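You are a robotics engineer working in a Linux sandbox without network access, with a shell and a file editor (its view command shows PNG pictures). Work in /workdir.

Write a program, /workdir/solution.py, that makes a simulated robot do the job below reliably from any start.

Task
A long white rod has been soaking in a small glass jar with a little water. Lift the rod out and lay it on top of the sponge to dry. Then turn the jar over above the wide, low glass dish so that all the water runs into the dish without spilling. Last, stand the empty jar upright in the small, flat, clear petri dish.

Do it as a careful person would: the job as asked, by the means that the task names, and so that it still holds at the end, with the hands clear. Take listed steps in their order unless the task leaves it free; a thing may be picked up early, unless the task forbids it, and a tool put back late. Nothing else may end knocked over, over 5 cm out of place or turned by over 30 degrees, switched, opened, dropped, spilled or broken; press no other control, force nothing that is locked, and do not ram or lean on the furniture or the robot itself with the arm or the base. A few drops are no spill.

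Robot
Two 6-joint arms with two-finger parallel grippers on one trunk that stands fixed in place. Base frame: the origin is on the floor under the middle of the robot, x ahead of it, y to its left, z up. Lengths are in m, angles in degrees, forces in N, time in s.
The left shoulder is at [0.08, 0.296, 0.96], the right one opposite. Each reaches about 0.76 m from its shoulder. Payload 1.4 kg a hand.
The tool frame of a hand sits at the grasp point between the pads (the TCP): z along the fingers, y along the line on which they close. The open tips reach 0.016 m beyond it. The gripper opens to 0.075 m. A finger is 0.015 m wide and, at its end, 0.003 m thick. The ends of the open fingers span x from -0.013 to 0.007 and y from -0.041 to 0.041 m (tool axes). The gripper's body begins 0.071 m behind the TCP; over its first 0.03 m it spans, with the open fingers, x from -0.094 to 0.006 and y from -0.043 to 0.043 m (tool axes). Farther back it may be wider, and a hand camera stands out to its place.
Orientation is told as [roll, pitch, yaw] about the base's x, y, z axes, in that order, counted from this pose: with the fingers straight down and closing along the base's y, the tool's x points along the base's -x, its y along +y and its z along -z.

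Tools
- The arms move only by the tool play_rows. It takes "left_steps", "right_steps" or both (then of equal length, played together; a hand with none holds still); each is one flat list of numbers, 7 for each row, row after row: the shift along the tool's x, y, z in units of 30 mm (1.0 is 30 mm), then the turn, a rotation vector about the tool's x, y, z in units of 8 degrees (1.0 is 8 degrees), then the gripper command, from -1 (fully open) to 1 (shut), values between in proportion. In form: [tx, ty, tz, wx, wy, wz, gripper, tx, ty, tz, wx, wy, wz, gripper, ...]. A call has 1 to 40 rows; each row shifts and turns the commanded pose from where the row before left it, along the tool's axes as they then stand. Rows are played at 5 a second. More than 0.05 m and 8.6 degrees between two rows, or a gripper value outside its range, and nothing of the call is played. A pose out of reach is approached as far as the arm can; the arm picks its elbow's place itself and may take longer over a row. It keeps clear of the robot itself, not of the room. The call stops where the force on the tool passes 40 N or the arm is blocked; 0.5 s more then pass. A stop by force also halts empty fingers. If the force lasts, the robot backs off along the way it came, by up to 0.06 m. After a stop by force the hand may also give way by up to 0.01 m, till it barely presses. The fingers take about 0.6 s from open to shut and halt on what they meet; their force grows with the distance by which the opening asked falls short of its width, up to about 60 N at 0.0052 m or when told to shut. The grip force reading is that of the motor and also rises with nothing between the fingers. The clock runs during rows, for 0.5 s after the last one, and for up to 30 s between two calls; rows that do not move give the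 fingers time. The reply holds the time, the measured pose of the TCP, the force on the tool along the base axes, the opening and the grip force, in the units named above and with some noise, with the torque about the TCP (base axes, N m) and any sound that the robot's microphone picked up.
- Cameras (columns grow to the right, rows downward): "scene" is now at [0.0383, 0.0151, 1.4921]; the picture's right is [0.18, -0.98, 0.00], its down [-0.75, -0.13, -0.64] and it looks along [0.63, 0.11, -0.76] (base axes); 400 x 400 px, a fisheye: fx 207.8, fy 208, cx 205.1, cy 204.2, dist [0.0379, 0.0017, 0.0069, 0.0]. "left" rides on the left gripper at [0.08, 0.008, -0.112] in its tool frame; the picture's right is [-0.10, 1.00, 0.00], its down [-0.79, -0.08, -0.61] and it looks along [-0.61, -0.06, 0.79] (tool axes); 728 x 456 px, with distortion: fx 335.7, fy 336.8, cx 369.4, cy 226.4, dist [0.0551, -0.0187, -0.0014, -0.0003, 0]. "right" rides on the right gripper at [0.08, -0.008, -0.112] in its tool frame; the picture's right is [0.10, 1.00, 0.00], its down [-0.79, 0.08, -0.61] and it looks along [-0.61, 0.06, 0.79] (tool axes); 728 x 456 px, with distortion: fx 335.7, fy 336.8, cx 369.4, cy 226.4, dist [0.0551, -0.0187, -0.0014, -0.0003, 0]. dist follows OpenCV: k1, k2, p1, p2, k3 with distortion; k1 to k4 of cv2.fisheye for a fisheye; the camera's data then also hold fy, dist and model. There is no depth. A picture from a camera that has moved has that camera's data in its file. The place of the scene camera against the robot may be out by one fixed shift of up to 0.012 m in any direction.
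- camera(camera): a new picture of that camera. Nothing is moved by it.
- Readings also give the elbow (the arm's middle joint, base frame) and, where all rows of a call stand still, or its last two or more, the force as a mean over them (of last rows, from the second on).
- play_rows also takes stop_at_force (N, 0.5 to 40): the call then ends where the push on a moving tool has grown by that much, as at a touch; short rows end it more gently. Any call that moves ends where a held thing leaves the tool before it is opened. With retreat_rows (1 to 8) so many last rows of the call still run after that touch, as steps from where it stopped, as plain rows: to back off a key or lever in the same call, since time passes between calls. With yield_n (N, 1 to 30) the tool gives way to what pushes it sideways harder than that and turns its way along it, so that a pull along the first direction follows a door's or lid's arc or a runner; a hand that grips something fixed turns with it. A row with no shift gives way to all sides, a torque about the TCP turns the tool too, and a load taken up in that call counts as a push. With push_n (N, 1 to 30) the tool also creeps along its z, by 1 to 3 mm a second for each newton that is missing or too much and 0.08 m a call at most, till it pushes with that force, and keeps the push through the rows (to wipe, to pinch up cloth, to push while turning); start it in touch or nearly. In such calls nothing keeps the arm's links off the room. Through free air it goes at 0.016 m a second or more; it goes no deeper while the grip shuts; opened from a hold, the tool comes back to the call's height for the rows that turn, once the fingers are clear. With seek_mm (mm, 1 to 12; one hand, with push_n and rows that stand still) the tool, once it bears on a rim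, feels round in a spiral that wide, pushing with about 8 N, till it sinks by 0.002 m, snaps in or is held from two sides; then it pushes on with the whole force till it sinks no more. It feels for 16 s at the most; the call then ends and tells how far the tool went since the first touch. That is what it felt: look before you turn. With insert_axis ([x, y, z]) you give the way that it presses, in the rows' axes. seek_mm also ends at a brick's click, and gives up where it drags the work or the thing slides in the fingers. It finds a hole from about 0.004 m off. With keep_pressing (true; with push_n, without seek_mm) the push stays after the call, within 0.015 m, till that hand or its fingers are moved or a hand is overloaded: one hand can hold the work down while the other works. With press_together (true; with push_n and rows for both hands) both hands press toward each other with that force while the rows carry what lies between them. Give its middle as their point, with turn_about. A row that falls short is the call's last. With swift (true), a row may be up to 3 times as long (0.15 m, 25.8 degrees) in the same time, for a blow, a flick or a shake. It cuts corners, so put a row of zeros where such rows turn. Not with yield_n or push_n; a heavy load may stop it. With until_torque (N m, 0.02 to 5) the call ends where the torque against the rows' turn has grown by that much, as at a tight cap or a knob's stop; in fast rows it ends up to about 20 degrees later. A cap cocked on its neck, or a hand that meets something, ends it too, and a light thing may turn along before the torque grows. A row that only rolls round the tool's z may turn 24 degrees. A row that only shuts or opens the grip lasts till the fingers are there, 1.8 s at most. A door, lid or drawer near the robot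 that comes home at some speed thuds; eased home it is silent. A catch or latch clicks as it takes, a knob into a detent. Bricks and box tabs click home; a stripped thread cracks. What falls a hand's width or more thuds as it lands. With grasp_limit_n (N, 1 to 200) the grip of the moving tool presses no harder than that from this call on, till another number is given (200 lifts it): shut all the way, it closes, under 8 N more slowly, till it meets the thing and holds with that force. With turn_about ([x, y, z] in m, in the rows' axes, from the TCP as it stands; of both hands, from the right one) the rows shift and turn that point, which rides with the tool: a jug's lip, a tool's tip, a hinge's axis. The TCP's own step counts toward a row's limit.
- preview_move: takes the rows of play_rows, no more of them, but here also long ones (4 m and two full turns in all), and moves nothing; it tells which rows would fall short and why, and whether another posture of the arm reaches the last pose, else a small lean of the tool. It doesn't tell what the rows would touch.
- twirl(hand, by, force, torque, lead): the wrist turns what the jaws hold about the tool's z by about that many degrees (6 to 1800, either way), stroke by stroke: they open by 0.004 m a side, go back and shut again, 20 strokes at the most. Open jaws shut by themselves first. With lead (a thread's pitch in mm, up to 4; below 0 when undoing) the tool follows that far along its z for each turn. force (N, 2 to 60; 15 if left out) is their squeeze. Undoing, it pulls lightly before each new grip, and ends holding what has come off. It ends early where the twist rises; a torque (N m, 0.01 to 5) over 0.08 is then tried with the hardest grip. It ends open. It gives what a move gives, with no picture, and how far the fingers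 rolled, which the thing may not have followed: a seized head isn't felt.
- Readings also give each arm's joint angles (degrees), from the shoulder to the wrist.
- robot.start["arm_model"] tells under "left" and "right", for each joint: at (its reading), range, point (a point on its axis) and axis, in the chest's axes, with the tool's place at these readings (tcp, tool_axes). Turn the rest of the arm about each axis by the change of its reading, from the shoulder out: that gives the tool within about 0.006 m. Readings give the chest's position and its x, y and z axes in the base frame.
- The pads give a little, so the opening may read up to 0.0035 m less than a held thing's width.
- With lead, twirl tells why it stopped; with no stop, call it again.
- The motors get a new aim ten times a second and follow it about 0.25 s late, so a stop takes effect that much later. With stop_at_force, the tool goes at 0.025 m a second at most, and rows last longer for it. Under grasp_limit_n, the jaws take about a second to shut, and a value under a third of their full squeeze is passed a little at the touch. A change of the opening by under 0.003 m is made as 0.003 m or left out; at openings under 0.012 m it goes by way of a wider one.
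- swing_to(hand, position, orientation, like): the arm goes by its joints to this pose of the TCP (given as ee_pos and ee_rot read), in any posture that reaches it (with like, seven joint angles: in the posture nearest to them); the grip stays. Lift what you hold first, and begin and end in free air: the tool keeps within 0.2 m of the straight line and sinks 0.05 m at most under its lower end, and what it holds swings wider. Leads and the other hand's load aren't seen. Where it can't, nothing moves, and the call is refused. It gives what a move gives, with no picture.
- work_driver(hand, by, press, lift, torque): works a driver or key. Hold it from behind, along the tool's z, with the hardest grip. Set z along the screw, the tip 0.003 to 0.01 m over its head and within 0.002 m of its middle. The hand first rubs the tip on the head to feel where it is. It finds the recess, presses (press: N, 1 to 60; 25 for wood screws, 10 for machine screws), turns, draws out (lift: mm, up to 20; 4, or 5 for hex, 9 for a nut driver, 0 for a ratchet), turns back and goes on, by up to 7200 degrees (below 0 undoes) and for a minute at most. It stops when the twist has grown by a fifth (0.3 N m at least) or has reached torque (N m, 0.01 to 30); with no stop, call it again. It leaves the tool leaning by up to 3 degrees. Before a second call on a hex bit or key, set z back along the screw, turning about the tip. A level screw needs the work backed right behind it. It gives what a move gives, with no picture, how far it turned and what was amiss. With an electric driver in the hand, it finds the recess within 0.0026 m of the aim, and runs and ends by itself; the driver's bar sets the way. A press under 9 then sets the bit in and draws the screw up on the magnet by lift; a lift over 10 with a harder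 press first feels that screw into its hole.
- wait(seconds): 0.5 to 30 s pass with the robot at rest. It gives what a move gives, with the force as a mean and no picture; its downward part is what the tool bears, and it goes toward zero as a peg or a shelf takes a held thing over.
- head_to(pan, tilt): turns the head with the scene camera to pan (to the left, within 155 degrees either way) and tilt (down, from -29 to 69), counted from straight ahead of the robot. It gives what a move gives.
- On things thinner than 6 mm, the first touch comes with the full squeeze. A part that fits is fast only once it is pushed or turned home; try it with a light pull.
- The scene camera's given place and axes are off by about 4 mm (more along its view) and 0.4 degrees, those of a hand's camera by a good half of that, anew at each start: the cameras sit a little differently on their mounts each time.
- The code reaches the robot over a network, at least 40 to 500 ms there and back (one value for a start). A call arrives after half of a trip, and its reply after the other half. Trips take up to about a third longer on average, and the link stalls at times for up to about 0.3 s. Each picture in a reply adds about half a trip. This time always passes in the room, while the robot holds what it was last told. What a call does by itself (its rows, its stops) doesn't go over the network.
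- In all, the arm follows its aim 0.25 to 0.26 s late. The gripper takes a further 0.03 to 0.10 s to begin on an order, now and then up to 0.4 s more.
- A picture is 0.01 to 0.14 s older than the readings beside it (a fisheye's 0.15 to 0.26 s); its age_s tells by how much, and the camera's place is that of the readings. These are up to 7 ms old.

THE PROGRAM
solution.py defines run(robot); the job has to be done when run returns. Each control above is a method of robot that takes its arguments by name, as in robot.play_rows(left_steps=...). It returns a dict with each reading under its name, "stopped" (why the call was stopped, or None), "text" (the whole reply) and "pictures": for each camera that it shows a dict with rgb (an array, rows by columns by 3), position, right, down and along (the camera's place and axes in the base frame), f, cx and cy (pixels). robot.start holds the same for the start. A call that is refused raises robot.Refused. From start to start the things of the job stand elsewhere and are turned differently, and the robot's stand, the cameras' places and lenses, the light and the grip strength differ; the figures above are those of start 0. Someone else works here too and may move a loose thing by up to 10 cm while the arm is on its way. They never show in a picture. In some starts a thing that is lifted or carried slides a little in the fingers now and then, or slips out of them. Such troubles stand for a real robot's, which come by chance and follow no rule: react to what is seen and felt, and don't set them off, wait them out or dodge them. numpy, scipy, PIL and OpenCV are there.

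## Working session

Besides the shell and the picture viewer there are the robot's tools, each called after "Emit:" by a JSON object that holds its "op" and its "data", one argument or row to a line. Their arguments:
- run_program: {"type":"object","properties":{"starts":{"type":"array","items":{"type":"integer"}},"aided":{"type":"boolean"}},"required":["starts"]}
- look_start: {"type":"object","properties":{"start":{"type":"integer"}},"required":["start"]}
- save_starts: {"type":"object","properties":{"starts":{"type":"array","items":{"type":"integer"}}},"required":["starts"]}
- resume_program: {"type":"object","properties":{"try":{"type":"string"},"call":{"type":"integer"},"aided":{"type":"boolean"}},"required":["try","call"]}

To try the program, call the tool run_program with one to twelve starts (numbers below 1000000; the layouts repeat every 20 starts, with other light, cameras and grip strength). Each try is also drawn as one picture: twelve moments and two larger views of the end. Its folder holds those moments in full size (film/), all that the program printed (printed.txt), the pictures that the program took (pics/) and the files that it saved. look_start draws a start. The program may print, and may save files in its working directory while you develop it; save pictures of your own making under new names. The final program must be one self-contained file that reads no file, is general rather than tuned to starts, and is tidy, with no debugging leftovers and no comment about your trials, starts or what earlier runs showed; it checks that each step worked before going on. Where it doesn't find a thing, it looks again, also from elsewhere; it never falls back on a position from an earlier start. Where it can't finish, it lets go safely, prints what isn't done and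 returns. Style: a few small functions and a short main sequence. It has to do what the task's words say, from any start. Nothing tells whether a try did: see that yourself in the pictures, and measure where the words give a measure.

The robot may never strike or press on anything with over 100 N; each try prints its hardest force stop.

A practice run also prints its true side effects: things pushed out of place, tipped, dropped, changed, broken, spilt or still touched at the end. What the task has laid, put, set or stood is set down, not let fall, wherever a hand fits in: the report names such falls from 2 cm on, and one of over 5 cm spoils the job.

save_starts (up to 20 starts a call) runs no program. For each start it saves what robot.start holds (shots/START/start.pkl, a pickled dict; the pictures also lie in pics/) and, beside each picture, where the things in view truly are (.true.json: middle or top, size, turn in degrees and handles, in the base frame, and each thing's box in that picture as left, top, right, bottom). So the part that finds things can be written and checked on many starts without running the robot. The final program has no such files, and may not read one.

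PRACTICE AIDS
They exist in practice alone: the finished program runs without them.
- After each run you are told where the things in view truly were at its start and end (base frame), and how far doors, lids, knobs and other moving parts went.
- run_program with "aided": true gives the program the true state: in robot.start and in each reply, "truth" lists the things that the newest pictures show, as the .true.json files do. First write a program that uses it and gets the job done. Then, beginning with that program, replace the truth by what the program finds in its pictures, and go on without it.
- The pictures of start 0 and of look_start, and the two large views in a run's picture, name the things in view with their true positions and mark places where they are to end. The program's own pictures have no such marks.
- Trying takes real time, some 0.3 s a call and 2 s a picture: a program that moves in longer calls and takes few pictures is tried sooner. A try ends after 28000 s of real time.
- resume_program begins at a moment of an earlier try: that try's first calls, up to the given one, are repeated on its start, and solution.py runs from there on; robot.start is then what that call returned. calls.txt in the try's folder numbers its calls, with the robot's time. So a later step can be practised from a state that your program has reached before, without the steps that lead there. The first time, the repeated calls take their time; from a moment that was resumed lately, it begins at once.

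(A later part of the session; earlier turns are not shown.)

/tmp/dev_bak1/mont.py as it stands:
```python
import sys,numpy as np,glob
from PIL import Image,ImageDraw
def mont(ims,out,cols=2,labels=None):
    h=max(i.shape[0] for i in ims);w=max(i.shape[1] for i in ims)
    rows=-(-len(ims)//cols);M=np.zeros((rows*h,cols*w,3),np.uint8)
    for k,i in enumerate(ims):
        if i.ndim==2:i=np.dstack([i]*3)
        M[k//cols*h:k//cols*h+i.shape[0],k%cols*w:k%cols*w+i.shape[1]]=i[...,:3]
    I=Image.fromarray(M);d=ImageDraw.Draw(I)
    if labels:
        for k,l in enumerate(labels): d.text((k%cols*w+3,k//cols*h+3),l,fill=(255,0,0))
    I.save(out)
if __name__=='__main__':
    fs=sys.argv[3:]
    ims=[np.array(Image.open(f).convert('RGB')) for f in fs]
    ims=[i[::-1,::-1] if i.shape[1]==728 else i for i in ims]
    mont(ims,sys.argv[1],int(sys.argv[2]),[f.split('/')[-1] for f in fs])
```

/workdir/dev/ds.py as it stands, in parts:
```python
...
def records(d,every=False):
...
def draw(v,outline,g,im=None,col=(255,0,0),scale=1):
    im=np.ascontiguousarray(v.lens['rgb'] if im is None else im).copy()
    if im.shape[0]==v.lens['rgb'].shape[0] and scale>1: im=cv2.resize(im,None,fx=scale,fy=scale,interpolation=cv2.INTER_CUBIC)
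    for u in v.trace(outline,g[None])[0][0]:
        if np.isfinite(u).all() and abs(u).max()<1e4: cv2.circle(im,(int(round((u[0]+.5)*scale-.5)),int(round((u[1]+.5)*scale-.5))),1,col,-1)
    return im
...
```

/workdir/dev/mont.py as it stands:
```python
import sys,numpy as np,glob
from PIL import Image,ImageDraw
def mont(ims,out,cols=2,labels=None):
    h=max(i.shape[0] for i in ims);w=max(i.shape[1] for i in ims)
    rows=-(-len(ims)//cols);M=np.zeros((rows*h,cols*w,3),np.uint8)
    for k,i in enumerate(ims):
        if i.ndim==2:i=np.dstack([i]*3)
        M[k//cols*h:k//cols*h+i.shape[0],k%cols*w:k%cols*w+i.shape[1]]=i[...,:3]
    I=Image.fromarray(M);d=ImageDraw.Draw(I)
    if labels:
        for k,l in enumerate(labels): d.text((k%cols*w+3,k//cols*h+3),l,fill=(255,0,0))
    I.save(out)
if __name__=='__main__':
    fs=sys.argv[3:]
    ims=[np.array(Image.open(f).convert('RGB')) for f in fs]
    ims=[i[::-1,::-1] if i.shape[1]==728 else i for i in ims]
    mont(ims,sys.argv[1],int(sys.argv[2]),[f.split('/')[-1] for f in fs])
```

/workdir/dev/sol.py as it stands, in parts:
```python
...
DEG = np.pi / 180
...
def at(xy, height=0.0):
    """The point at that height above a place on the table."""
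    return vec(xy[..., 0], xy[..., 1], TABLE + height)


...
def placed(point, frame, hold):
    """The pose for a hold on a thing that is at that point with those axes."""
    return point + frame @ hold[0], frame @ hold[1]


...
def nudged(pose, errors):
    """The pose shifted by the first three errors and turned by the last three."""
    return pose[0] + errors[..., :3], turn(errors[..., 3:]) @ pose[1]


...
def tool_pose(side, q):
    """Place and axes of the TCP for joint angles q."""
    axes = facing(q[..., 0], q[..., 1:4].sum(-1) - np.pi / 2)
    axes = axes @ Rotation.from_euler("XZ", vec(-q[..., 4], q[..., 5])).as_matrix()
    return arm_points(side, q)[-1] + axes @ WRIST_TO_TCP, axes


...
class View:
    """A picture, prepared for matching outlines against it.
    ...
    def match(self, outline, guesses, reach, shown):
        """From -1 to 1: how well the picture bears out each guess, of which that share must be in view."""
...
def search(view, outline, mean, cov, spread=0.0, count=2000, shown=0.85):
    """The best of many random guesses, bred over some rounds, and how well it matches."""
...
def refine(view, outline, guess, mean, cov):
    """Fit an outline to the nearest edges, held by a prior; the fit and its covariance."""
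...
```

```bash
cd /workdir/dev; cat > gt5.py <<'E'
import sys,pickle
from ds import *
from mont import mont
np.set_printoptions(precision=1,suppress=True,linewidth=200)
ims=[];lab=[]
for d in sys.argv[1:]:
    for r in records(d):
        if 'gauge_jar' not in r['stack']: continue
        hold=r['holds'][r['cam']][1];v=View(r['cam'],r['pic'],lambda e:tool_pose(r['cam'],r['q']+e))
        outline=partial(held_jar_outline,hold[0][2]);v.carrier=partial(nudged,placed(at(np.zeros(2)),np.eye(3),hold))
        mean,cov=np.zeros(8),np.diag([0.002,0.002,0.003,0.7*DEG,3*DEG,0.1*DEG,1e-5,1e-5])**2
        g,s=search(v,outline,mean,cov,shown=1);s0=v.match(outline,mean[None],1.5,1.)[0];g=refine(v,outline,g,mean,cov)[0];h=nudged(hold,g[:6])
        print(d[-11:],r['n'],'T' if 'take_jar' in r['stack'] else 's','%.2f -> %.2f'%(s0,s),(hold[1]@(h[1].T@-h[0])+hold[0])*1e3,'%.1f'%np.degrees(g[4]))
        if s<.55: ims.append(draw(v,outline,g)[::-1,::-1][200:,220:520]);lab.append('%s %d'%(d[-3:],r['n']))
mont(ims,'/tmp/a.png',5,lab)
E
python3 gt5.py ../runs/031_*
```

```text
031_start10 63 T -0.42 -> 0.80 [-0.7 -1.5 -0.4] -1.0
031_start10 89 s 0.64 -> 0.70 [ 0.3 -0.   0.3] -0.1
031_start17 93 T 0.11 -> 0.44 [ 5.1  0.9 -5. ] 2.1
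031_start17 122 s 0.34 -> 0.45 [ 3.3 -0.9 -1. ] 2.0
031_start17 166 T -0.13 -> 0.46 [ 1.1  1.2 -2.8] 1.7
/031_start2 65 T -0.50 -> 0.79 [ 1.1 -2.1  0.5] -0.3
/031_start3 66 T -0.10 -> 0.45 [ 2.3 -1.9  1.1] -0.6
/031_start3 123 T -0.18 -> 0.58 [-0.3 -0.7 -0. ] 0.3
/031_start3 138 s 0.35 -> 0.45 [ 6.4  1.6 -0. ] 1.2
/031_start3 188 T 0.21 -> 0.52 [ 4.1  0.8 -5.5] 3.0
/031_start3 205 s 0.45 -> 0.51 [-1.2 -0.5  0.8] -1.1
/031_start5 63 T 0.25 -> 0.81 [2.1 0.4 0.2] 0.8
/031_start5 91 s 0.04 -> 0.67 [ 4.2 -0.2  5.3] 2.1
/031_start8 64 T -0.27 -> 0.61 [ 1.2 -1.  -1.8] 0.1
/031_start8 95 s 0.37 -> 0.54 [-0.9 -0.4  1.1] 0.5
```

View /tmp/a.png

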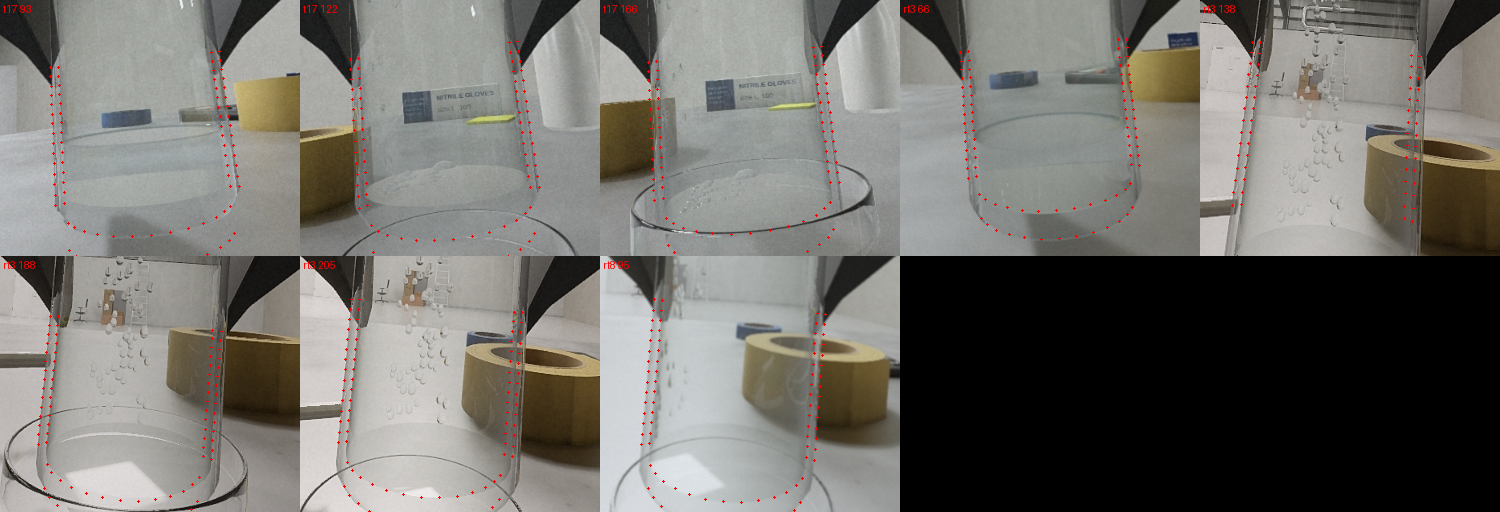

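```bash
cd /workdir/dev; ls; cat build.sh; wc -l p*_*.py; cat p1_geo.py
```

```text
base_exp.py
build.sh
d1.py
data.py
dbg.py
ds.py
e1.py
e2.py
e3.py
em.py
ev1.py
ev2.py
ex.py
fe.pkl
fe.py
fm.py
fm2.py
fm3.py
fm4.py
g3.py
g4.py
gd.pkl
gd.py
gl.py
gm.py
gt.pkl
gt.py
gt2.py
gt3.py
gt4.py
gt5.py
gv.py
hs.py
hs2.py
jt.py
jt2.pkl
jt2.py
jt3.py
k.py
kin.py
kin0.py
lay.py
lg.py
mont.py
old
p1_geo.py
p2_vis.py
p3_world.py
p4_arm.py
p5_job.py
pin.py
pour0.py
prof.py
pv.py
sl.py
sol.py
st.py
t1.py
t2.py
tp.py
v.sh
vis.py
cd /workdir/dev; cat p1_geo.py p2_vis.py p3_world.py p4_arm.py p5_job.py > sol.py; cat sol.py dbg.py > ../solution.py; python3 -c "import sol"
  150 p1_geo.py
  216 p2_vis.py
  105 p3_world.py
  201 p4_arm.py
  481 p5_job.py
 1153 total
"""Lay the rod on the sponge, empty the jar into the wide dish, stand the jar in the petri dish.

The arm's readings are some degrees off, so every picture is matched against the known
shapes of the things; a Kalman filter learns their places and the arm's error together.
Lengths are in m; angles are in radians unless a name or a docstring says degrees.
"""
import itertools
from functools import partial

import cv2
import numpy as np
from scipy.ndimage import map_coordinates
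from scipy.optimize import least_squares
from scipy.spatial.transform import Rotation

DEG = np.pi / 180
UP = np.array([0.0, 0.0, 1.0])

TABLE = 0.88
JAR_R, JAR_H, JAR_FLOOR, WALL = 0.033, 0.110, 0.008, 0.003
DISH_R, DISH_H, DISH_FLOOR = 0.100, 0.085, 0.004
PETRI_R, PETRI_H, PETRI_FLOOR = 0.044, 0.014, 0.004
SPONGE_HALF, SPONGE_H, SCOURER = np.array([0.046, 0.031]), 0.032, 0.007
ROD_R, ROD_HALF, ROD_LEAN = 0.004, 0.100, 26 * DEG
FULL_JAR, EMPTY_JAR = 2.3, 1.9  # weights in N

ARM_BASE = {"left": np.array([0.06, 0.3, 0.96]), "right": np.array([0.06, -0.3, 0.96])}
SHOULDER, UPPER_ARM, FOREARM, FOREARM_BEND, WRIST = 0.02, 0.264, 0.2522, 13.76 * DEG, 0.074
WRIST_TO_TCP = np.array([0.044, 0.0, 0.1663])
JOINT_LOW = np.array([-140, -85, 24, -83, -83, -117]) * DEG
JOINT_HIGH = np.array([140, 115, 170, 83, 83, 117]) * DEG
STIFFNESS = np.array([80.0, 75.0, 75.0, 9.5, 9.5, 9.5])
FRICTION = np.array([0.1, 0.7, 0.45, 0.55, 0.25, 0.2]) * DEG
OPEN = 0.075
FINGERS_DOWN = np.diag([-1.0, 1.0, -1.0])


class Trouble(Exception):
    """A step didn't work."""


class Impasse(Trouble):
    """A step can't be done by this arm or with this hold."""


def need(condition, complaint, kind=Trouble):
    if not condition:
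        raise kind(complaint)


# ---------------------------------------------------------------- geometry
# A pose is the place and the axes of the TCP; a hold is such a pose in a held thing's own frame.

def vec(*parts):
    """Stack broadcastable components along a new last axis."""
    return np.stack(np.broadcast_arrays(*parts), -1)


def unit(v):
    return v / (np.linalg.norm(v, axis=-1, keepdims=True) + 1e-12)


def level(azimuth):
    return vec(np.cos(azimuth), np.sin(azimuth), 0.0)


def bearing(v):
    return np.arctan2(v[..., 1], v[..., 0])


def at(xy, height=0.0):
    """The point at that height above a place on the table."""
    return vec(xy[..., 0], xy[..., 1], TABLE + height)


def turn(rotvec):
    return Rotation.from_rotvec(rotvec).as_matrix()


def facing(azimuth, pitch, roll=0.0):
    """Tool axes with the fingers toward azimuth, pitched down from level, then rolled."""
    return Rotation.from_euler("ZYZ", vec(azimuth, pitch + np.pi / 2, roll)).as_matrix()


def placed(point, frame, hold):
    """The pose for a hold on a thing that is at that point with those axes."""
    return point + frame @ hold[0], frame @ hold[1]


def raised(pose, height):
    return pose[0] + height * UP, pose[1]


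def backed(pose, distance):
    return pose[0] - distance * pose[1][:, 2], pose[1]


def nudged(pose, errors):
    """The pose shifted by the first three errors and turned by the last three."""
    return pose[0] + errors[..., :3], turn(errors[..., 3:]) @ pose[1]


def line(start, end, count=4):
    """Poses along the straight way from one pose to another."""
    twist = Rotation.from_matrix(end[1] @ start[1].T).as_rotvec()
    return [(start[0] + t * (end[0] - start[0]), turn(t * twist) @ start[1]) for t in np.linspace(0, 1, count + 1)[1:]]


def arm_points(side, q):
    """Shoulder, elbow, wrist hinge and wrist centre for joint angles q."""
    out = level(q[..., 0])
    fore = q[..., 1] + q[..., 2] - np.pi / 2
    points = [ARM_BASE[side] + SHOULDER * out]
    for length, pitch in ((UPPER_ARM, q[..., 1] - np.pi / 2), (FOREARM, fore - FOREARM_BEND),
                          (WRIST, fore + q[..., 3])):
        points.append(points[-1] + length * (np.cos(pitch)[..., None] * out - np.sin(pitch)[..., None] * UP))
    return points


def tool_pose(side, q):
    """Place and axes of the TCP for joint angles q."""
    axes = facing(q[..., 0], q[..., 1:4].sum(-1) - np.pi / 2)
    axes = axes @ Rotation.from_euler("XZ", vec(-q[..., 4], q[..., 5])).as_matrix()
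    return arm_points(side, q)[-1] + axes @ WRIST_TO_TCP, axes


def joints(side, pos, axes):
    """Joint angles for a pose of the TCP; the arm is stretched where the pose is too far."""
    wrist = pos - axes @ WRIST_TO_TCP - ARM_BASE[side]
    azimuth, fingers = bearing(wrist), axes[:, 2]
    out, across = level(azimuth), level(azimuth + np.pi / 2)
    pitch = np.arctan2(-fingers[2], fingers @ out)
    ahead, above = wrist @ out - SHOULDER - WRIST * np.cos(pitch), wrist[2] + WRIST * np.sin(pitch)
    span = np.hypot(ahead, above)
    inner = [np.arccos(np.clip((a * a + span * span - b * b) / (2 * a * span), -1, 1))
             for a, b in ((UPPER_ARM, FOREARM), (FOREARM, UPPER_ARM))]
    shoulder = np.pi / 2 - np.arctan2(above, ahead) - inner[0]
    elbow = inner[0] + inner[1] + FOREARM_BEND
    unrolled = facing(azimuth, pitch)[:, 0]
    roll = np.arctan2(axes[:, 0] @ np.cross(fingers, unrolled), axes[:, 0] @ unrolled)
    return np.array([azimuth, shoulder, elbow, pitch + np.pi / 2 - shoulder - elbow,
                     np.arcsin(np.clip(fingers @ across, -1, 1)), roll])


def within_limits(q):
    """Joint angles that the arm can take; it falls short of too far a pose without sinking."""
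    lack = np.maximum(JOINT_LOW[2] - q[..., 2:3], 0)
    return np.clip(q + lack * [0, -0.5, 1, -0.5, 0, 0], JOINT_LOW, JOINT_HIGH)
```

```bash
cd /workdir/dev; cat p2_vis.py; cat p3_world.py
```

```text
# ---------------------------------------------------------------- outlines
# An outline function maps many guesses of a thing's place (one a row) and the eye to curves.
# Each curve runs so that the picture's darker side is on its left, and names its kind of edge.

SHADE, GREEN, TINT, LINE, FAT_LINE, EITHER = range(6)


def arc(centre, radius, start, end, count):
    angles = np.linspace(start, end, count, axis=-1)
    return centre[:, None] + radius * level(angles)


def stroke(start, end, count):
    return np.linspace(start, end, count, axis=1)


def flanks(foot, eye, radius, low, high):
    """Both sides of an upright cylinder between two heights."""
    near = bearing(eye - foot)
    half = np.arccos(radius / np.maximum(np.linalg.norm((eye - foot)[:, :2], axis=1), 1.01 * radius))
    right, left = foot + radius * level(near + half), foot + radius * level(near - half)
    return [(stroke(right + low * UP, right + high * UP, 15), SHADE),
            (stroke(left + high * UP, left + low * UP, 15), SHADE)]


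def glass_outline(foot, eye, radius, height, floor, kind):
    """Both sides of an upright glass, the front of its floor and both halves of its rim."""
    top, near = foot + height * UP, bearing(eye - foot)
    return flanks(foot, eye, radius, 0.012, 0.96 * height) + [
        (arc(foot + floor * UP, radius - WALL, near - 1.1, near + 1.1, 13), kind),
        (arc(top, radius - 0.001, near + 2.0, near + 2 * np.pi - 2.0, 11), kind),
        (arc(top, radius - WALL, near + 1.0, near - 1.0, 13), kind)]


def jar_outline(place, eye):
    return glass_outline(at(place, place[:, 2]), eye, JAR_R, JAR_H, JAR_FLOOR, SHADE)


def held_jar_outline(height, place, eye):
    """The jar below fingers that hold it at that height; from so near, its wall and floor have two edges each."""
    near, span = bearing(eye - at(place)), (max(height - 0.062, 0.012), height - 0.004)
    return (flanks(at(place), eye, JAR_R, *span) + flanks(at(place), eye, JAR_R - WALL, *span)
            + [(arc(at(place, z), JAR_R - WALL, near - 1.1, near + 1.1, 13), SHADE) for z in (0.0, JAR_FLOOR)])


def dish_outline(place, eye):
    return glass_outline(at(place), eye, DISH_R, DISH_H, DISH_FLOOR, TINT)


def petri_outline(place, eye):
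    start = np.zeros(len(place))
    return [(arc(at(place, PETRI_H), PETRI_R - 0.0008, start, start + 2 * np.pi, 49), LINE)]


def sponge_outline(place, eye):
    """The green layer: its upper edge on the far sides, its lower edge on the near ones."""
    curves = []
    for quarter in range(4):
        out, along = (level(place[:, 2] + k * np.pi / 2) for k in (quarter, quarter + 1))
        middle = at(place, SPONGE_H) + SPONGE_HALF[quarter % 2] * out
        middle[:, 2] -= SCOURER * (((eye - middle) * out).sum(-1) > 0)
        half = (SPONGE_HALF[1 - quarter % 2] - 0.008) * along
        curves.append((stroke(middle - half, middle + half, 11), GREEN))
    return curves


def rod_axis(name, place):
    """The rod's middle and its direction (upward, if it leans) from its entry in the World."""
    if name == "rod on sponge":
        return at(place[..., :2] + place[..., 2:4], SPONGE_H + ROD_R), level(place[..., 4])
    out, lean = level(place[..., 2]), place[..., 3:]
    along = np.sin(lean) * out + np.cos(lean) * UP
    if name == "rod on table":
        return at(place, ROD_R + ROD_HALF * abs(along[..., 2])), along
    on_rim = at(place, JAR_H) + (JAR_R - WALL - ROD_R / np.cos(lean)) * out
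    return on_rim + (ROD_HALF - (JAR_H - JAR_FLOOR - 0.002) / np.cos(lean)) * along, along


def rod_outline(name, place, eye):
    """The rod's flanks and free ends; in the jar, its end tells a lean toward the eye from one away."""
    middle, along = rod_axis(name, place)
    flank = ROD_R * unit(np.cross(along, eye - middle))
    start, end = (middle + t * ROD_HALF * along for t in (-0.5 if name == "rod in jar" else -0.96, 0.96))
    tips = [middle + t * ROD_HALF * along for t in ([1] if name == "rod in jar" else [1, -1])]
    return ([(stroke(start + side, end + side, 18), EITHER) for side in (flank, -flank)]
            + [(stroke(tip + flank / 2, tip - flank / 2, 8 // len(tips)), EITHER) for tip in tips])


# ---------------------------------------------------------------- pictures

class View:
    """A picture, prepared for matching outlines against it.

    carrier maps rows of six errors to the true poses of the head or the hand that took it."""

    def __init__(self, name, picture, carrier):
        self.name, self.lens, self.carrier = name, picture, carrier
        self.eye, self.axes = np.array(picture["position"]), np.array([picture[k] for k in ("right", "down", "along")]).T
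        pos, axes = carrier(np.zeros(6))
        self.mount = (self.eye - pos) @ axes, axes.T @ self.axes
        rgb = cv2.GaussianBlur(picture["rgb"].astype(np.float32), (0, 0), 0.8) + 10
        rgb /= np.percentile(rgb, 90, axis=(0, 1)).astype(np.float32)
        shade, square = np.log(rgb.mean(2)), np.ones((3, 3), np.uint8)
        solid = cv2.dilate(np.uint8((shade < -1.0) | (rgb.min(2) < 0.75 * rgb.max(2))), square)
        clear = np.where(solid, np.nan, 1.0)
        fine, blue = (layer - cv2.GaussianBlur(layer, (0, 0), 6) for layer in (shade, np.log(rgb[..., 2])))
        self.layers = {SHADE: clear * fine / 0.016, TINT: clear * blue / 0.012, EITHER: shade / 0.07,
                       GREEN: -np.clip(np.log(rgb[..., 1] / rgb[..., 0]), -0.1, 0.25) / 0.1,
                       LINE: clear * shade / 0.015, FAT_LINE: clear * cv2.erode(shade, square, iterations=3) / 0.03}

    def pixels(self, points):
        """Pixels of points given in the camera's own axes."""
        x, y, z = np.moveaxis(points, -1, 0)
        k = self.lens["dist"]
        if self.lens["model"] == "fisheye":
            r = np.hypot(x, y) + 1e-9
            angle = np.arctan2(r, z)
            scale = angle * np.polyval([k[3], k[2], k[1], k[0], 1], angle ** 2) / r
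            u, v = x * scale, y * scale
        else:
            x, y = x / np.maximum(z, 1e-3), y / np.maximum(z, 1e-3)
            r2 = np.minimum(x * x + y * y, 2.5)
            scale = np.polyval([k[4], k[1], k[0], 1], r2) + 2 * (k[2] * y + k[3] * x) * (r2 < 2.5)
            u, v = x * scale + k[3] * r2, y * scale + k[2] * r2
        return vec(self.lens["f"] * u + self.lens["cx"], self.lens["fy"] * v + self.lens["cy"])

    def hide(self, centres, radii):
        """Leave out what lies behind these balls."""
        points = (centres - self.eye) @ self.axes
        for (u, v), radius in zip(self.pixels(points), self.lens["f"] * radii / np.linalg.norm(points, axis=1)):
            for layer in self.layers.values():
                cv2.circle(layer, (int(u), int(v)), int(radius), np.nan, -1)

    def trace(self, outline, guesses):
        """Pixels, normals toward the brighter side and kinds along an outline, for rows of
        guesses that hold the six errors of the camera's carrier and then the thing's place."""
        eye, axes = placed(*self.carrier(guesses[:, :6]), self.mount)
        spots, normals, kinds = [], [], []
        for points, kind in outline(guesses[:, 6:], eye):
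            uv = self.pixels((points - eye[:, None]) @ axes)
            step = np.gradient(uv, axis=1)
            spots.append(uv)
            normals.append(unit(vec(-step[..., 1], step[..., 0])))
            kinds += [kind] * uv.shape[1]
        return np.concatenate(spots, 1), np.concatenate(normals, 1), np.array(kinds)

    def contrast(self, spots, normals, kinds, reach):
        """How strongly the picture shows the expected edge at each spot; nan outside it."""
        out = np.empty(spots.shape[:-1])
        for kind in set(kinds):
            layer, step = (FAT_LINE, 2.5 * reach) if kind == LINE and reach > 2 else (kind, reach)

            def sample(shift):
                uv = spots[:, kinds == kind] + shift * normals[:, kinds == kind]
                return map_coordinates(self.layers[layer], [uv[..., 1], uv[..., 0]], order=1, cval=np.nan)
            bright, dark = sample(step), sample(-step)
            if kind == LINE:
                bright, dark = np.minimum(bright, dark), sample(0)
            out[:, kinds == kind] = abs(bright - dark) if kind == EITHER else bright - dark
        return out

    def share(self, outline, guess):
        """How much of an outline lies in the picture."""
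        spots = self.trace(outline, guess[None])[0][0]
        return ((spots > 0) & (spots < self.lens["rgb"].shape[1::-1])).all(1).mean()

    def match(self, outline, guesses, reach, shown):
        """From -1 to 1: how well the picture bears out each guess, of which that share must be in view."""
        scores = []
        for part in np.array_split(guesses, len(guesses) // 2000 + 1):
            spots, normals, kinds = self.trace(outline, part)
            across = self.contrast(spots, normals, kinds, reach)
            along = np.nan_to_num(self.contrast(spots, normals[..., ::-1] * [-1, 1], kinds, reach))
            fit = across * abs(across) / (across ** 2 + np.where(kinds == LINE, 0, 4) * along ** 2 + 0.5)
            scores.append(np.nansum(fit, 1) / np.maximum(np.isfinite(fit).sum(1), shown * len(kinds)))
        return np.concatenate(scores)


def search(view, outline, mean, cov, spread=0.0, count=2000, shown=0.85):
    """The best of many random guesses, bred over some rounds, and how well it matches."""
    random = np.random.default_rng(0)
    spread = np.r_[np.zeros(6), spread + 0 * mean[6:]]
    weight = np.linalg.inv(cov + np.diag(spread ** 2))
    guesses = random.multivariate_normal(mean, cov, count) + random.uniform(-1, 1, (count, len(mean))) * spread
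    jitter = 0.3 * cov + np.diag(spread ** 2) * 8 / count ** (2 / max(np.count_nonzero(spread), 2))
    for keep, reach in ((60, 3.0), (20, 2.5), (8, 2.0), (4, 1.5), (1, 1.5)):
        surprise = np.einsum("ij,jk,ik->i", guesses - mean, weight, guesses - mean)
        scores = view.match(outline, guesses, reach, shown) - 0.003 * surprise
        best = guesses[np.argsort(-scores)[:keep]]
        offspring = np.repeat(best, 1500 // keep, 0)
        guesses = np.vstack([best, offspring + random.multivariate_normal(0 * mean, jitter, len(offspring))])
        jitter = jitter * 0.4
    return best[0], scores.max()


def refine(view, outline, guess, mean, cov):
    """Fit an outline to the nearest edges, held by a prior; the fit and its covariance."""
    root = np.linalg.cholesky(cov)
    z = np.linalg.solve(root, guess - mean)
    for window in (4.0, 3.0, 2.0):
        spots, normals, kinds = view.trace(outline, (mean + root @ z)[None])
        shifts = np.arange(-window, window + 0.1, 0.25)
        line = spots + shifts[:, None, None] * normals
        contrast = np.nan_to_num(view.contrast(line, np.broadcast_to(normals, line.shape), kinds, 1.2))
        peak = (contrast * np.exp(-0.5 * (shifts[:, None] / window) ** 2)).argmax(0)
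        edges = spots[0] + shifts[peak, None] * normals[0]
        trust = np.tanh(np.maximum(contrast.max(0), 0) / 2) * (abs(shifts[peak]) < window)

        def misfit(z):
            gaps = ((view.trace(outline, (mean + root @ z)[None])[0][0] - edges) * normals[0]).sum(-1)
            return np.r_[trust * gaps / (1 + (gaps / window * 3) ** 2) ** 0.35, z]
        fit = least_squares(misfit, z, diff_step=1e-4, max_nfev=8)
        z = fit.x
    return mean + root @ z, root @ np.linalg.inv(fit.jac.T @ fit.jac) @ root.T


# ---------------------------------------------------------------- what is known

SLOTS = {"scene": range(0, 6), "left": range(6, 12), "right": range(12, 18),
         "sponge": [18, 19, 20], "rod on sponge": [18, 19, 21, 22, 23],  # x, y, then azimuth or offset and azimuth
         "jar": [24, 25, 26], "rod in jar": [24, 25, 27, 28],  # x, y, then height or azimuth and lean
         "dish": [29, 30], "petri dish": [31, 32], "rod on table": [33, 34, 35, 36]}
ROD_PLACES = ("rod in jar", "rod on sponge", "rod on table")
# outline, least match, how far to search round the believed place, how well such a search tells the place
THINGS = {"sponge": (sponge_outline, 0.5, [0.12, 0.12, 1.6], [0.02, 0.02, 0.2]),
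          "dish": (dish_outline, 0.55, [0.12, 0.12], [0.02, 0.02]),
          "jar": (jar_outline, 0.44, [0.12, 0.12, 0], [0.02, 0.02, 0]),
          "petri dish": (petri_outline, 0.35, [0.12, 0.12], [0.02, 0.02]),
          "rod in jar": (partial(rod_outline, "rod in jar"), 0.55, [0, 0, 3.2, 0], [0, 0, 0.3, 0.02]),
          "rod on sponge": (partial(rod_outline, "rod on sponge"), 0.55, [0, 0, 0.03, 0.03, 1.6], [0, 0, 0.01, 0.01, 0.1]),
          "rod on table": (partial(rod_outline, "rod on table"), 0.55, [0.12, 0.12, 1.6, 0.3], [0.02, 0.02, 0.2, 0.15])}
WORKPLACE, WORKPLACE_HALF = np.array([0.6, 0.0]), np.array([0.25, 0.42])


class World:
    """Kalman filter over the errors of the head and the arms, and the places of the things."""

    def __init__(self):
        self.mean, self.cov = np.zeros(37), np.eye(37) * 1e-6
        self.set("scene", 0, np.diag([0.008] * 3 + [0.4 * DEG] * 3) ** 2)
        for side in ARM_BASE:
            self.set(side, np.radians([0, 0.8, -0.2, 1.5, 0, 0]), np.diag(np.radians([0.6, 0.6, 0.6, 2.7, 1.8, 2.4])) ** 2)
        self["rod in jar"], self["rod on table"] = [0, 0, 0, ROD_LEAN], [0, 0, 0, np.pi / 2]
        self.known, self.jar_is_full = set(), True

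    def __getitem__(self, name):
        return self.mean[SLOTS[name]]

    def __setitem__(self, name, value):
        self.mean[SLOTS[name]] = value

    def set(self, name, value, cov):
        """Start afresh on those parts of an entry for which cov gives a spread."""
        fresh = np.diag(cov) > 0
        slots = np.array(SLOTS[name])[fresh]
        self.mean[slots] = np.broadcast_to(value, fresh.shape)[fresh]
        self.cov[slots], self.cov[:, slots] = 0, 0
        self.cov[np.ix_(slots, slots)] = cov[np.ix_(fresh, fresh)]

    def put(self, name, place, doubt=1.0):
        """Take a thing to be about there."""
        self.set(name, place, np.diag(doubt * np.array(THINGS[name][3])) ** 2)
        self.known.add(name)

    def loosen(self, name, sigma):
        self.cov[SLOTS[name], SLOTS[name]] += np.square(sigma)

    def is_near(self, name, place):
        return name in self.known and (abs(self[name] - place) < np.maximum(THINGS[name][3], 0.02) / 2).all()

    def belief(self, view, name):
        slots = [*SLOTS[view.name], *SLOTS[name]]
        return slots, self.mean[slots], self.cov[np.ix_(slots, slots)]

    def learn(self, view, name, guess):
        slots, mean, cov = self.belief(view, name)
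        fit, fit_cov = refine(view, THINGS[name][0], guess, mean, cov)
        gain = self.cov[:, slots] @ np.linalg.inv(cov)
        self.mean += gain @ (fit - mean)
        self.cov += gain @ (fit_cov - cov) @ gain.T

    def is_in_view(self, view, name):
        return view.share(THINGS[name][0], self.belief(view, name)[1]) > 0.35

    def locate(self, view, name, roam=False, shown=0.7):
        """Whether a picture shows a thing where it was believed to be. With roam it is also sought
        round that place, or all over if it has none. The better match is learnt from."""
        outline, enough, spread, _ = THINGS[name]
        _, mean, cov = self.belief(view, name)
        guess, score = search(view, outline, mean, cov, shown=shown) if name in self.known else (mean, -1)
        if roam:
            lost = name not in self.known and spread[0] > 0
            if lost:
                mean[6:8], spread = WORKPLACE, [*WORKPLACE_HALF, *spread[2:]]
            elsewhere, better = search(view, outline, mean, cov, spread, 40000 if lost else 10000)
            if better > max(score + 0.06, enough + 0.08):
                agrees = self.is_near(name, elsewhere[6:])
                self.put(name, elsewhere[6:])
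                self.learn(view, name, elsewhere)
                return agrees
        if score >= enough:
            self.learn(view, name, guess)
        return score >= enough

    def posts(self, *but):
        """The known things, but for these, and the table as upright cylinders (x, y, radius, height)."""
        sizes = {"jar": (JAR_R, JAR_H), "dish": (DISH_R + 0.005, DISH_H), "petri dish": (PETRI_R, PETRI_H),
                 "sponge": (0.052, SPONGE_H)}
        posts = [(0, 0, 9, 0)]
        for name in self.known.difference(but):
            if name in ROD_PLACES:
                posts += rod_posts(*rod_axis(name, self[name]))
            else:
                posts.append((*self[name][:2], *sizes[name]))
        return posts


def rod_posts(middle, along):
    return [(x, y, 0.01, z - TABLE + ROD_R) for x, y, z in middle + np.linspace(-0.95, 0.95, 11)[:, None] * ROD_HALF * along]
```

```bash
cd /workdir/dev; cat p4_arm.py; cat dbg.py
```

```text
# ---------------------------------------------------------------- the arm

NOTHING = np.zeros((0, 4))


def hand_balls(gap):
    """Balls (x, y, z, radius) in tool axes that cover the gripper and its camera."""
    balls = [(-0.044, 0, -0.125, 0.036), (-0.044, 0, -0.166, 0.038), (0.09, 0, -0.125, 0.02), (0.04, 0, -0.125, 0.012)]
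    for side in (-1, 1):
        y = gap / 2
        balls += [(-0.002, side * (y + 0.002), 0.006, 0.01), (-0.008, side * (y + 0.004), -0.022, 0.017),
                  (-0.002, side * (y + 0.008), -0.056, 0.017), (-0.04, side * (y + 0.008), -0.06, 0.017),
                  (-0.015, side * 0.025, -0.087, 0.025), (-0.072, side * 0.025, -0.087, 0.025)]
    return np.array(balls)


def cargo_balls(name, hold):
    """Balls in tool axes that outline the rod or the jar in that hold."""
    if name == "rod":
        points, radius = vec(np.linspace(-ROD_HALF, ROD_HALF, 11), 0.0, 0.0), ROD_R
    else:
        ring = JAR_R * level(np.arange(12) * np.pi / 6)
        points, radius = np.vstack([ring, ring + JAR_H * UP]), 0.0
    return np.c_[(points - hold[0]) @ hold[1], [radius] * len(points)]


def clearance(centres, radii, posts):
    """For each row of balls, their least gap to any of the upright cylinders."""
    posts = np.array(posts)
    aside = np.linalg.norm(centres[..., None, :2] - posts[:, :2], axis=-1) - posts[:, 2]
    above = centres[..., None, 2] - TABLE - posts[:, 3]
    gaps = np.hypot(np.maximum(aside, 0), np.maximum(above, 0)) + np.minimum(np.maximum(aside, above), 0)
    return (gaps.min(-1) - radii).min(-1)


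def sag(side, q):
    """How far each joint gives way under one newton of load."""
    pos = tool_pose(side, q)[0]
    levers = [((pos - point) * level(q[..., 0])).sum(-1) for point in arm_points(side, q)[:3]]
    return vec(0, *levers, 0, 0) / STIFFNESS


class Arm:
    """Moves one arm to true poses, allowing for its error and for its soft joints."""

    def __init__(self, robot, world, side):
        self.robot, self.world, self.side = robot, world, side
        self.note(robot.start)
        self.aim = self.goal = self.home = self.last_viewed = self.q
        self.trim, self.load, self.opening = np.zeros(6), 0.0, OPEN
        self.holding = self.hold = self.first_gap = None

    def note(self, reply):
        axes = Rotation.from_euler("xyz", reply[self.side + "_ee_rot"], degrees=True).as_matrix() @ FINGERS_DOWN
        self.q = joints(self.side, np.array(reply[self.side + "_ee_pos"]), axes)
        self.gap = reply[self.side + "_finger_gap"]

    def zeroing(self, errors):
        """The shift by which the tool's place is read right in the home posture, whatever the joints' errors."""
        return tool_pose(self.side, self.home)[0] - tool_pose(self.side, self.home + errors)[0]

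    def pose(self, q, errors=None):
        """Where the tool truly is when the joints read q."""
        errors = self.world[self.side] if errors is None else errors
        pos, axes = tool_pose(self.side, q + errors)
        return pos + self.zeroing(errors), axes

    def readings(self, poses):
        """What the joints read when the tool truly is at these poses."""
        errors = self.world[self.side]
        shift = self.zeroing(errors)
        return np.array([joints(self.side, pos - shift, axes) for pos, axes in poses]) - errors

    def toward(self, point):
        return bearing(point[:2] - ARM_BASE[self.side][:2])

    def reaches(self, *poses, margin=2 * DEG):
        """Whether the joints stay that far from their ends in these poses."""
        q = self.readings(poses)
        q = np.vstack([q, q + self.world[self.side] * [0, 0, 0, 1, 1, 1]])
        return min((q - JOINT_LOW).min(), (JOINT_HIGH - q).min()) > margin

    def cargo(self):
        """Balls for what is held; the jar may slide down until the fingers are at its rim."""
        if self.holding == "jar":
            return np.vstack([cargo_balls("jar", raised(self.hold, slide)) for slide in (0, JAR_H - self.hold[0][2])])
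        return cargo_balls("rod", self.hold) if self.holding else NOTHING

    def balls(self, readings, gap, cargo):
        """Centres, for each row of readings, and radii of balls that cover forearm, hand and cargo."""
        (pos, axes), (_, elbow, hinge, _) = self.pose(readings), arm_points(self.side, readings)
        hand = np.vstack([hand_balls(gap), cargo])
        centres = pos[:, None] + hand[:, :3] @ axes.transpose(0, 2, 1)
        return np.concatenate([centres, stroke(hinge, elbow, 6)], 1), np.r_[hand[:, 3], [0.045] * 6]

    def room(self, poses, posts, gap, cargo=NOTHING):
        return clearance(*self.balls(self.readings(poses), gap, cargo), posts).min()

    def play(self, path, load=None):
        """Follow a path of joint readings, one a row, while the load changes to a new value."""
        loads = np.linspace(self.load, self.load if load is None else load, len(path))
        path, loads = np.vstack([path] + [path[-1]] * 4), np.r_[loads, [loads[-1]] * 4]
        lead = np.clip(2 * (path - np.vstack([self.q, self.q, path[:-2]])), -FRICTION, FRICTION)
        aims = path + lead + self.trim - loads[:, None] * sag(self.side, path)
        aims = np.clip(aims, JOINT_LOW - 4 * DEG, JOINT_HIGH + DEG)
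        pos, axes = tool_pose(self.side, np.vstack([self.aim, aims]))
        shifts = np.einsum("nji,nj->ni", axes[:-1], np.diff(pos, axis=0)) / 0.03
        turns = Rotation.from_matrix(axes[:-1].transpose(0, 2, 1) @ axes[1:]).as_rotvec(degrees=True) / 8
        rows = np.c_[shifts, turns, [1 - 2 * self.opening / OPEN] * len(path)]
        for part in np.array_split(np.arange(len(rows)), -(-len(rows) // 40)):
            reply = self.robot.play_rows(**{self.side + "_steps": rows[part].ravel().tolist()})
            self.note(reply)
            self.aim, self.goal, self.load = aims[part[-1]], path[part[-1]], loads[part[-1]]
            self.mind(reply["stopped"] or ("out of reach" if "out of reach" in reply["text"] else ""), len(part))

    def mind(self, stop, last_row):
        """React to a call that was stopped, or in which the held thing was lost."""
        if self.holding and self.gap < {"rod": ROD_R / 2, "jar": 1.75 * JAR_R}[self.holding]:
            stop, self.holding, self.load = "the %s slipped out" % self.holding, None, 0.0
        if self.load and "blocked" in stop and "row %d " % last_row in stop:
            self.renew_aim()  # at full stretch the sag under a load is taken for a block
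        elif stop:
            self.goal, self.trim = within_limits(self.q), np.zeros(6)
            self.aim = self.goal - self.load * sag(self.side, self.goal)
            self.renew_aim()
            raise Trouble("the %s arm stopped: %s" % (self.side, stop))

    def renew_aim(self):
        """After a stop the commanded pose isn't known; set it anew."""
        pos, axes = tool_pose(self.side, self.aim)
        angles = Rotation.from_matrix(axes @ FINGERS_DOWN).as_euler("xyz", degrees=True)
        self.note(self.robot.swing_to(hand=self.side, position=pos.tolist(), orientation=angles.tolist()))

    def timed(self, knots, speed=0.15, spin=30 * DEG):
        """A path through joint readings that eases in and out."""
        knots = np.vstack([self.goal, within_limits(np.array(knots))])
        fine = np.vstack([np.linspace(a, b, 10, endpoint=False) for a, b in zip(knots, knots[1:])] + [knots[-1]])
        pos, axes = tool_pose(self.side, fine)
        angles = Rotation.from_matrix(axes[:-1].transpose(0, 2, 1) @ axes[1:]).magnitude()
        lengths = np.linalg.norm(np.diff(pos, axis=0), axis=1)
        times = np.r_[0, np.cumsum(np.maximum(lengths / speed, angles / spin) + 1e-6)]
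        steps = np.r_[0.3, 0.7, np.ones(int(times[-1] * 5)), 0.7, 0.3]
        ticks = np.cumsum(steps) / steps.sum() * times[-1]
        return np.array([np.interp(ticks, times, column) for column in fine.T]).T

    def move(self, *poses, load=None, **pace):
        self.play(self.timed(self.readings(poses), **pace), load)

    def travel(self, pose, **pace):
        """Go to a pose, rising as far as it takes to keep clear of the things on the way."""
        def cost(path):
            gaps = clearance(*self.balls(path, self.gap, self.cargo()), self.world.posts())
            return (np.maximum(0.035 - gaps, 0) ** 2).sum() + 1e-5 * len(path)
        end, rises = self.readings([pose])[0], np.outer([0, 6, 12, 18, 26], [0, -DEG, 0, DEG, 0, 0])
        self.play(min((self.timed([self.goal + a, end + b, end], **pace) for a in rises for b in rises), key=cost))

    def settle(self, within=0.0015):
        """Correct the aim until the tool is where it was last sent."""
        for _ in range(4):
            pos, axes = tool_pose(self.side, np.array([self.goal, self.q]))
            twist = Rotation.from_matrix(axes[0].T @ axes[1]).magnitude()
            if np.linalg.norm((pos[0] - pos[1]) * [1, 1, 0.5]) < within and twist < max(1.2 * DEG, 8 * within):
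                break
            self.trim = np.clip(self.trim + 0.5 * (self.goal - self.q), -2 * DEG, 2 * DEG)
            self.play([self.goal])

    def reach(self, pose, within=0.0015, speed=0.05):
        """Go straight to a pose near by and settle there."""
        self.move(*line(self.pose(self.goal), pose), speed=speed)
        self.settle(within)

    def bear(self, load):
        """Take up or give off a load without moving."""
        if load != self.load:
            self.play([self.goal] * 6, load)

    def open(self, opening=OPEN):
        self.holding = None
        if opening != self.opening:
            self.opening = opening
            self.play([self.goal])

    def grasp(self, name, hold, width):
        self.open(0.0)
        need(-0.006 < self.gap - width < 0.002, "the fingers missed the " + name)
        self.holding, self.hold, self.first_gap = name, hold, self.gap
        self.world.known -= set(ROD_PLACES) if name == "rod" else {name}

    def view(self):
        """A picture of the hand's camera; the arm's error may have changed with its posture."""
        drift = 0.15 * DEG + 0.01 * np.linalg.norm(self.q - self.last_viewed)
        self.world.loosen(self.side, drift * np.array([0.5, 0.6, 0.8, 1, 1, 1]))
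        self.last_viewed = self.q
        picture = self.robot.camera(camera=self.side)["pictures"][self.side]
        view = View(self.side, picture, partial(self.pose, self.q))
        if self.holding == "rod":
            (pos, axes), balls = tool_pose(self.side, self.q), self.cargo()
            view.hide(pos + np.linspace(balls[0, :3], balls[-1, :3], 60) @ axes.T, 1.8 * ROD_R)
        return view




# ======================= practice logging (not part of the final program)
import pickle as _pickle, traceback as _tb, sys as _sys
_run = run
_OUT = open('dbg.txt', 'w')
def _p(*a): print(*a, file=_OUT, flush=True)
_LOG = []
np.set_printoptions(precision=3, suppress=True, linewidth=170)
_NM = {'sponge': 'sponge', 'jar': 'rod jar', 'dish': 'crystallising dish', 'petri dish': 'petri dish', 'rod on table': 'white stirring rod'}
_W = []; _S = []; _A = []; _SC = []
def _stack():
    f = _sys._getframe(2); st = []
    while f and f.f_code.co_name != 'run': st.append(f.f_code.co_name); f = f.f_back
    return st
class _Spy:
    def __init__(s, robot):
        s.r = robot; s.start = robot.start; s.Refused = robot.Refused; s.T = {}; s.n = 0; s.clock = 0; s.note(robot.start); s.last = None
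    def note(s, r):
        s.clock = r.get('clock', s.clock)
        for t in r.get('truth', []):
            old = s.T.get(t['name'])
            if old and (np.abs(np.subtract(old['centre'], t['centre'])).max() > 0.0015 or abs((old.get('tilt') or 0) - (t.get('tilt') or 0)) > 1):
                _p('    ~', s.n, t['name'][-8:], t['centre'], 'tilt', t.get('tilt'))
            elif old: continue
            s.T[t['name']] = t
        for l in r['text'].split('\n'):
            if not l.startswith(('clock', 'left_', 'right_', 'chest', 'head pan', 'right joints allow', 'left joints allow', 'taken', 'stops so far')): _p('    !', s.n, l[:200])
    def __getattr__(s, name):
        def call(**k):
            st = _stack()
            top = [f for f in st[::-1] if f not in ('achieve', 'play', 'move', 'call', 'mind', '_s', 'view', '<listcomp>', 'settle', 'reach', 'open', 'travel', 'scan', 'look', 'gauge_jar', '_g', 'survey', 'bear', 'grasp', 'renew_aim', 'confirm')]
            if top != s.last: _p('==', s.n + 1, s.clock, '>'.join(top)); s.last = top
            if _FAULT: k = _FAULT(s, name, k, st) or k
            r = getattr(s.r, name)(**k); s.n += 1; s.note(r)
            _LOG.append(dict(n=s.n, name=name, args=k, reply=r, stack=st, mean=_W[0].mean.copy(), cov=_W[0].cov.copy(), known=set(_W[0].known), holds={a.side: (a.holding, a.hold) for a in _A}))
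            return r
        return call
_init = World.__init__
def _i(self): _init(self); _W[:] = [self]
World.__init__ = _i
_ainit = Arm.__init__
def _ai(self, *a): _ainit(self, *a); _A.append(self)
Arm.__init__ = _ai
_search = search
def search(*a, **k):
    r = _search(*a, **k); _SC.append(round(float(r[1]), 2)); return r
_locate = World.locate
def _l(self, view, name, *a, **k):
    _SC.clear(); before = self[name].copy()
    ok = _locate(self, view, name, *a, **k)
    t = _S[0].T.get(_NM.get(name))
    _p('  loc', _S[0].n, view.name, name, 'OK' if ok else '--' if (before == self[name]).all() else 'JUMP', _SC, self[name], ((self[name][:2] - t['centre'][:2]) * 1000).round() if t else '')
    return ok
World.locate = _l
_gauge = gauge_jar
def gauge_jar(arm, *a):
    _SC.clear(); r = _gauge(arm, *a); pos, axes = arm.pose(arm.q); fr = axes @ arm.hold[1].T; c = pos - fr @ arm.hold[0] + .055 * fr[:, 2]
    _p('  gauge', _S[0].n, _SC, r, 'hold', (arm.hold[0] * 1000).round(1), 'pitch %.1f roll %.1f' % (np.degrees(-np.arcsin(arm.hold[1][2, 2])), np.degrees(np.arcsin(arm.hold[1][2, 1]))), 'jar at', c, 'tilt %.1f' % np.degrees(np.arccos(fr[2, 2])))
    return r
_settle = Arm.settle
def _s(self, within=0.0015):
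    n = _S[0].n; _settle(self, within)
    pos = tool_pose(self.side, np.array([self.goal, self.q]))[0]
    _p('  settle', n, _S[0].n - n, 'left', ((pos[1] - pos[0]) * 1000).round(1), 'q', np.degrees(self.q).round())
Arm.settle = _s
_lower = lower
def lower(arm, point, frame, height):
    n = len(_LOG); z = []; mv = arm.move
    def m(pose, **k):
        mv(pose, **k); z.append(((arm.pose(arm.q)[0] - pose[0]) @ frame * 1000).round(1)[[0, 2]].tolist())
    arm.move = m
    try: r = _lower(arm, point, frame, height)
    finally: del arm.move
    _p('  lower', n, r, z, 'hold z %.1f' % (arm.hold[0][2] * 1000))
    return r
_tinit = Trouble.__init__
def _t(self, *a): Exception.__init__(self, *a); _p('TROUBLE', _S[0].n, *a); print('trouble at', _S[0].n, *a)
Trouble.__init__ = _t
_FAULT = None
def run(robot):
    spy = _Spy(robot); _S[:] = [spy]
    try: _run(spy)
    except Exception: _tb.print_exc(file=_OUT); print(_tb.format_exc()[-300:])
    _pickle.dump((robot.start, _LOG), open('log.pkl', 'wb'))
    _OUT.flush()
```

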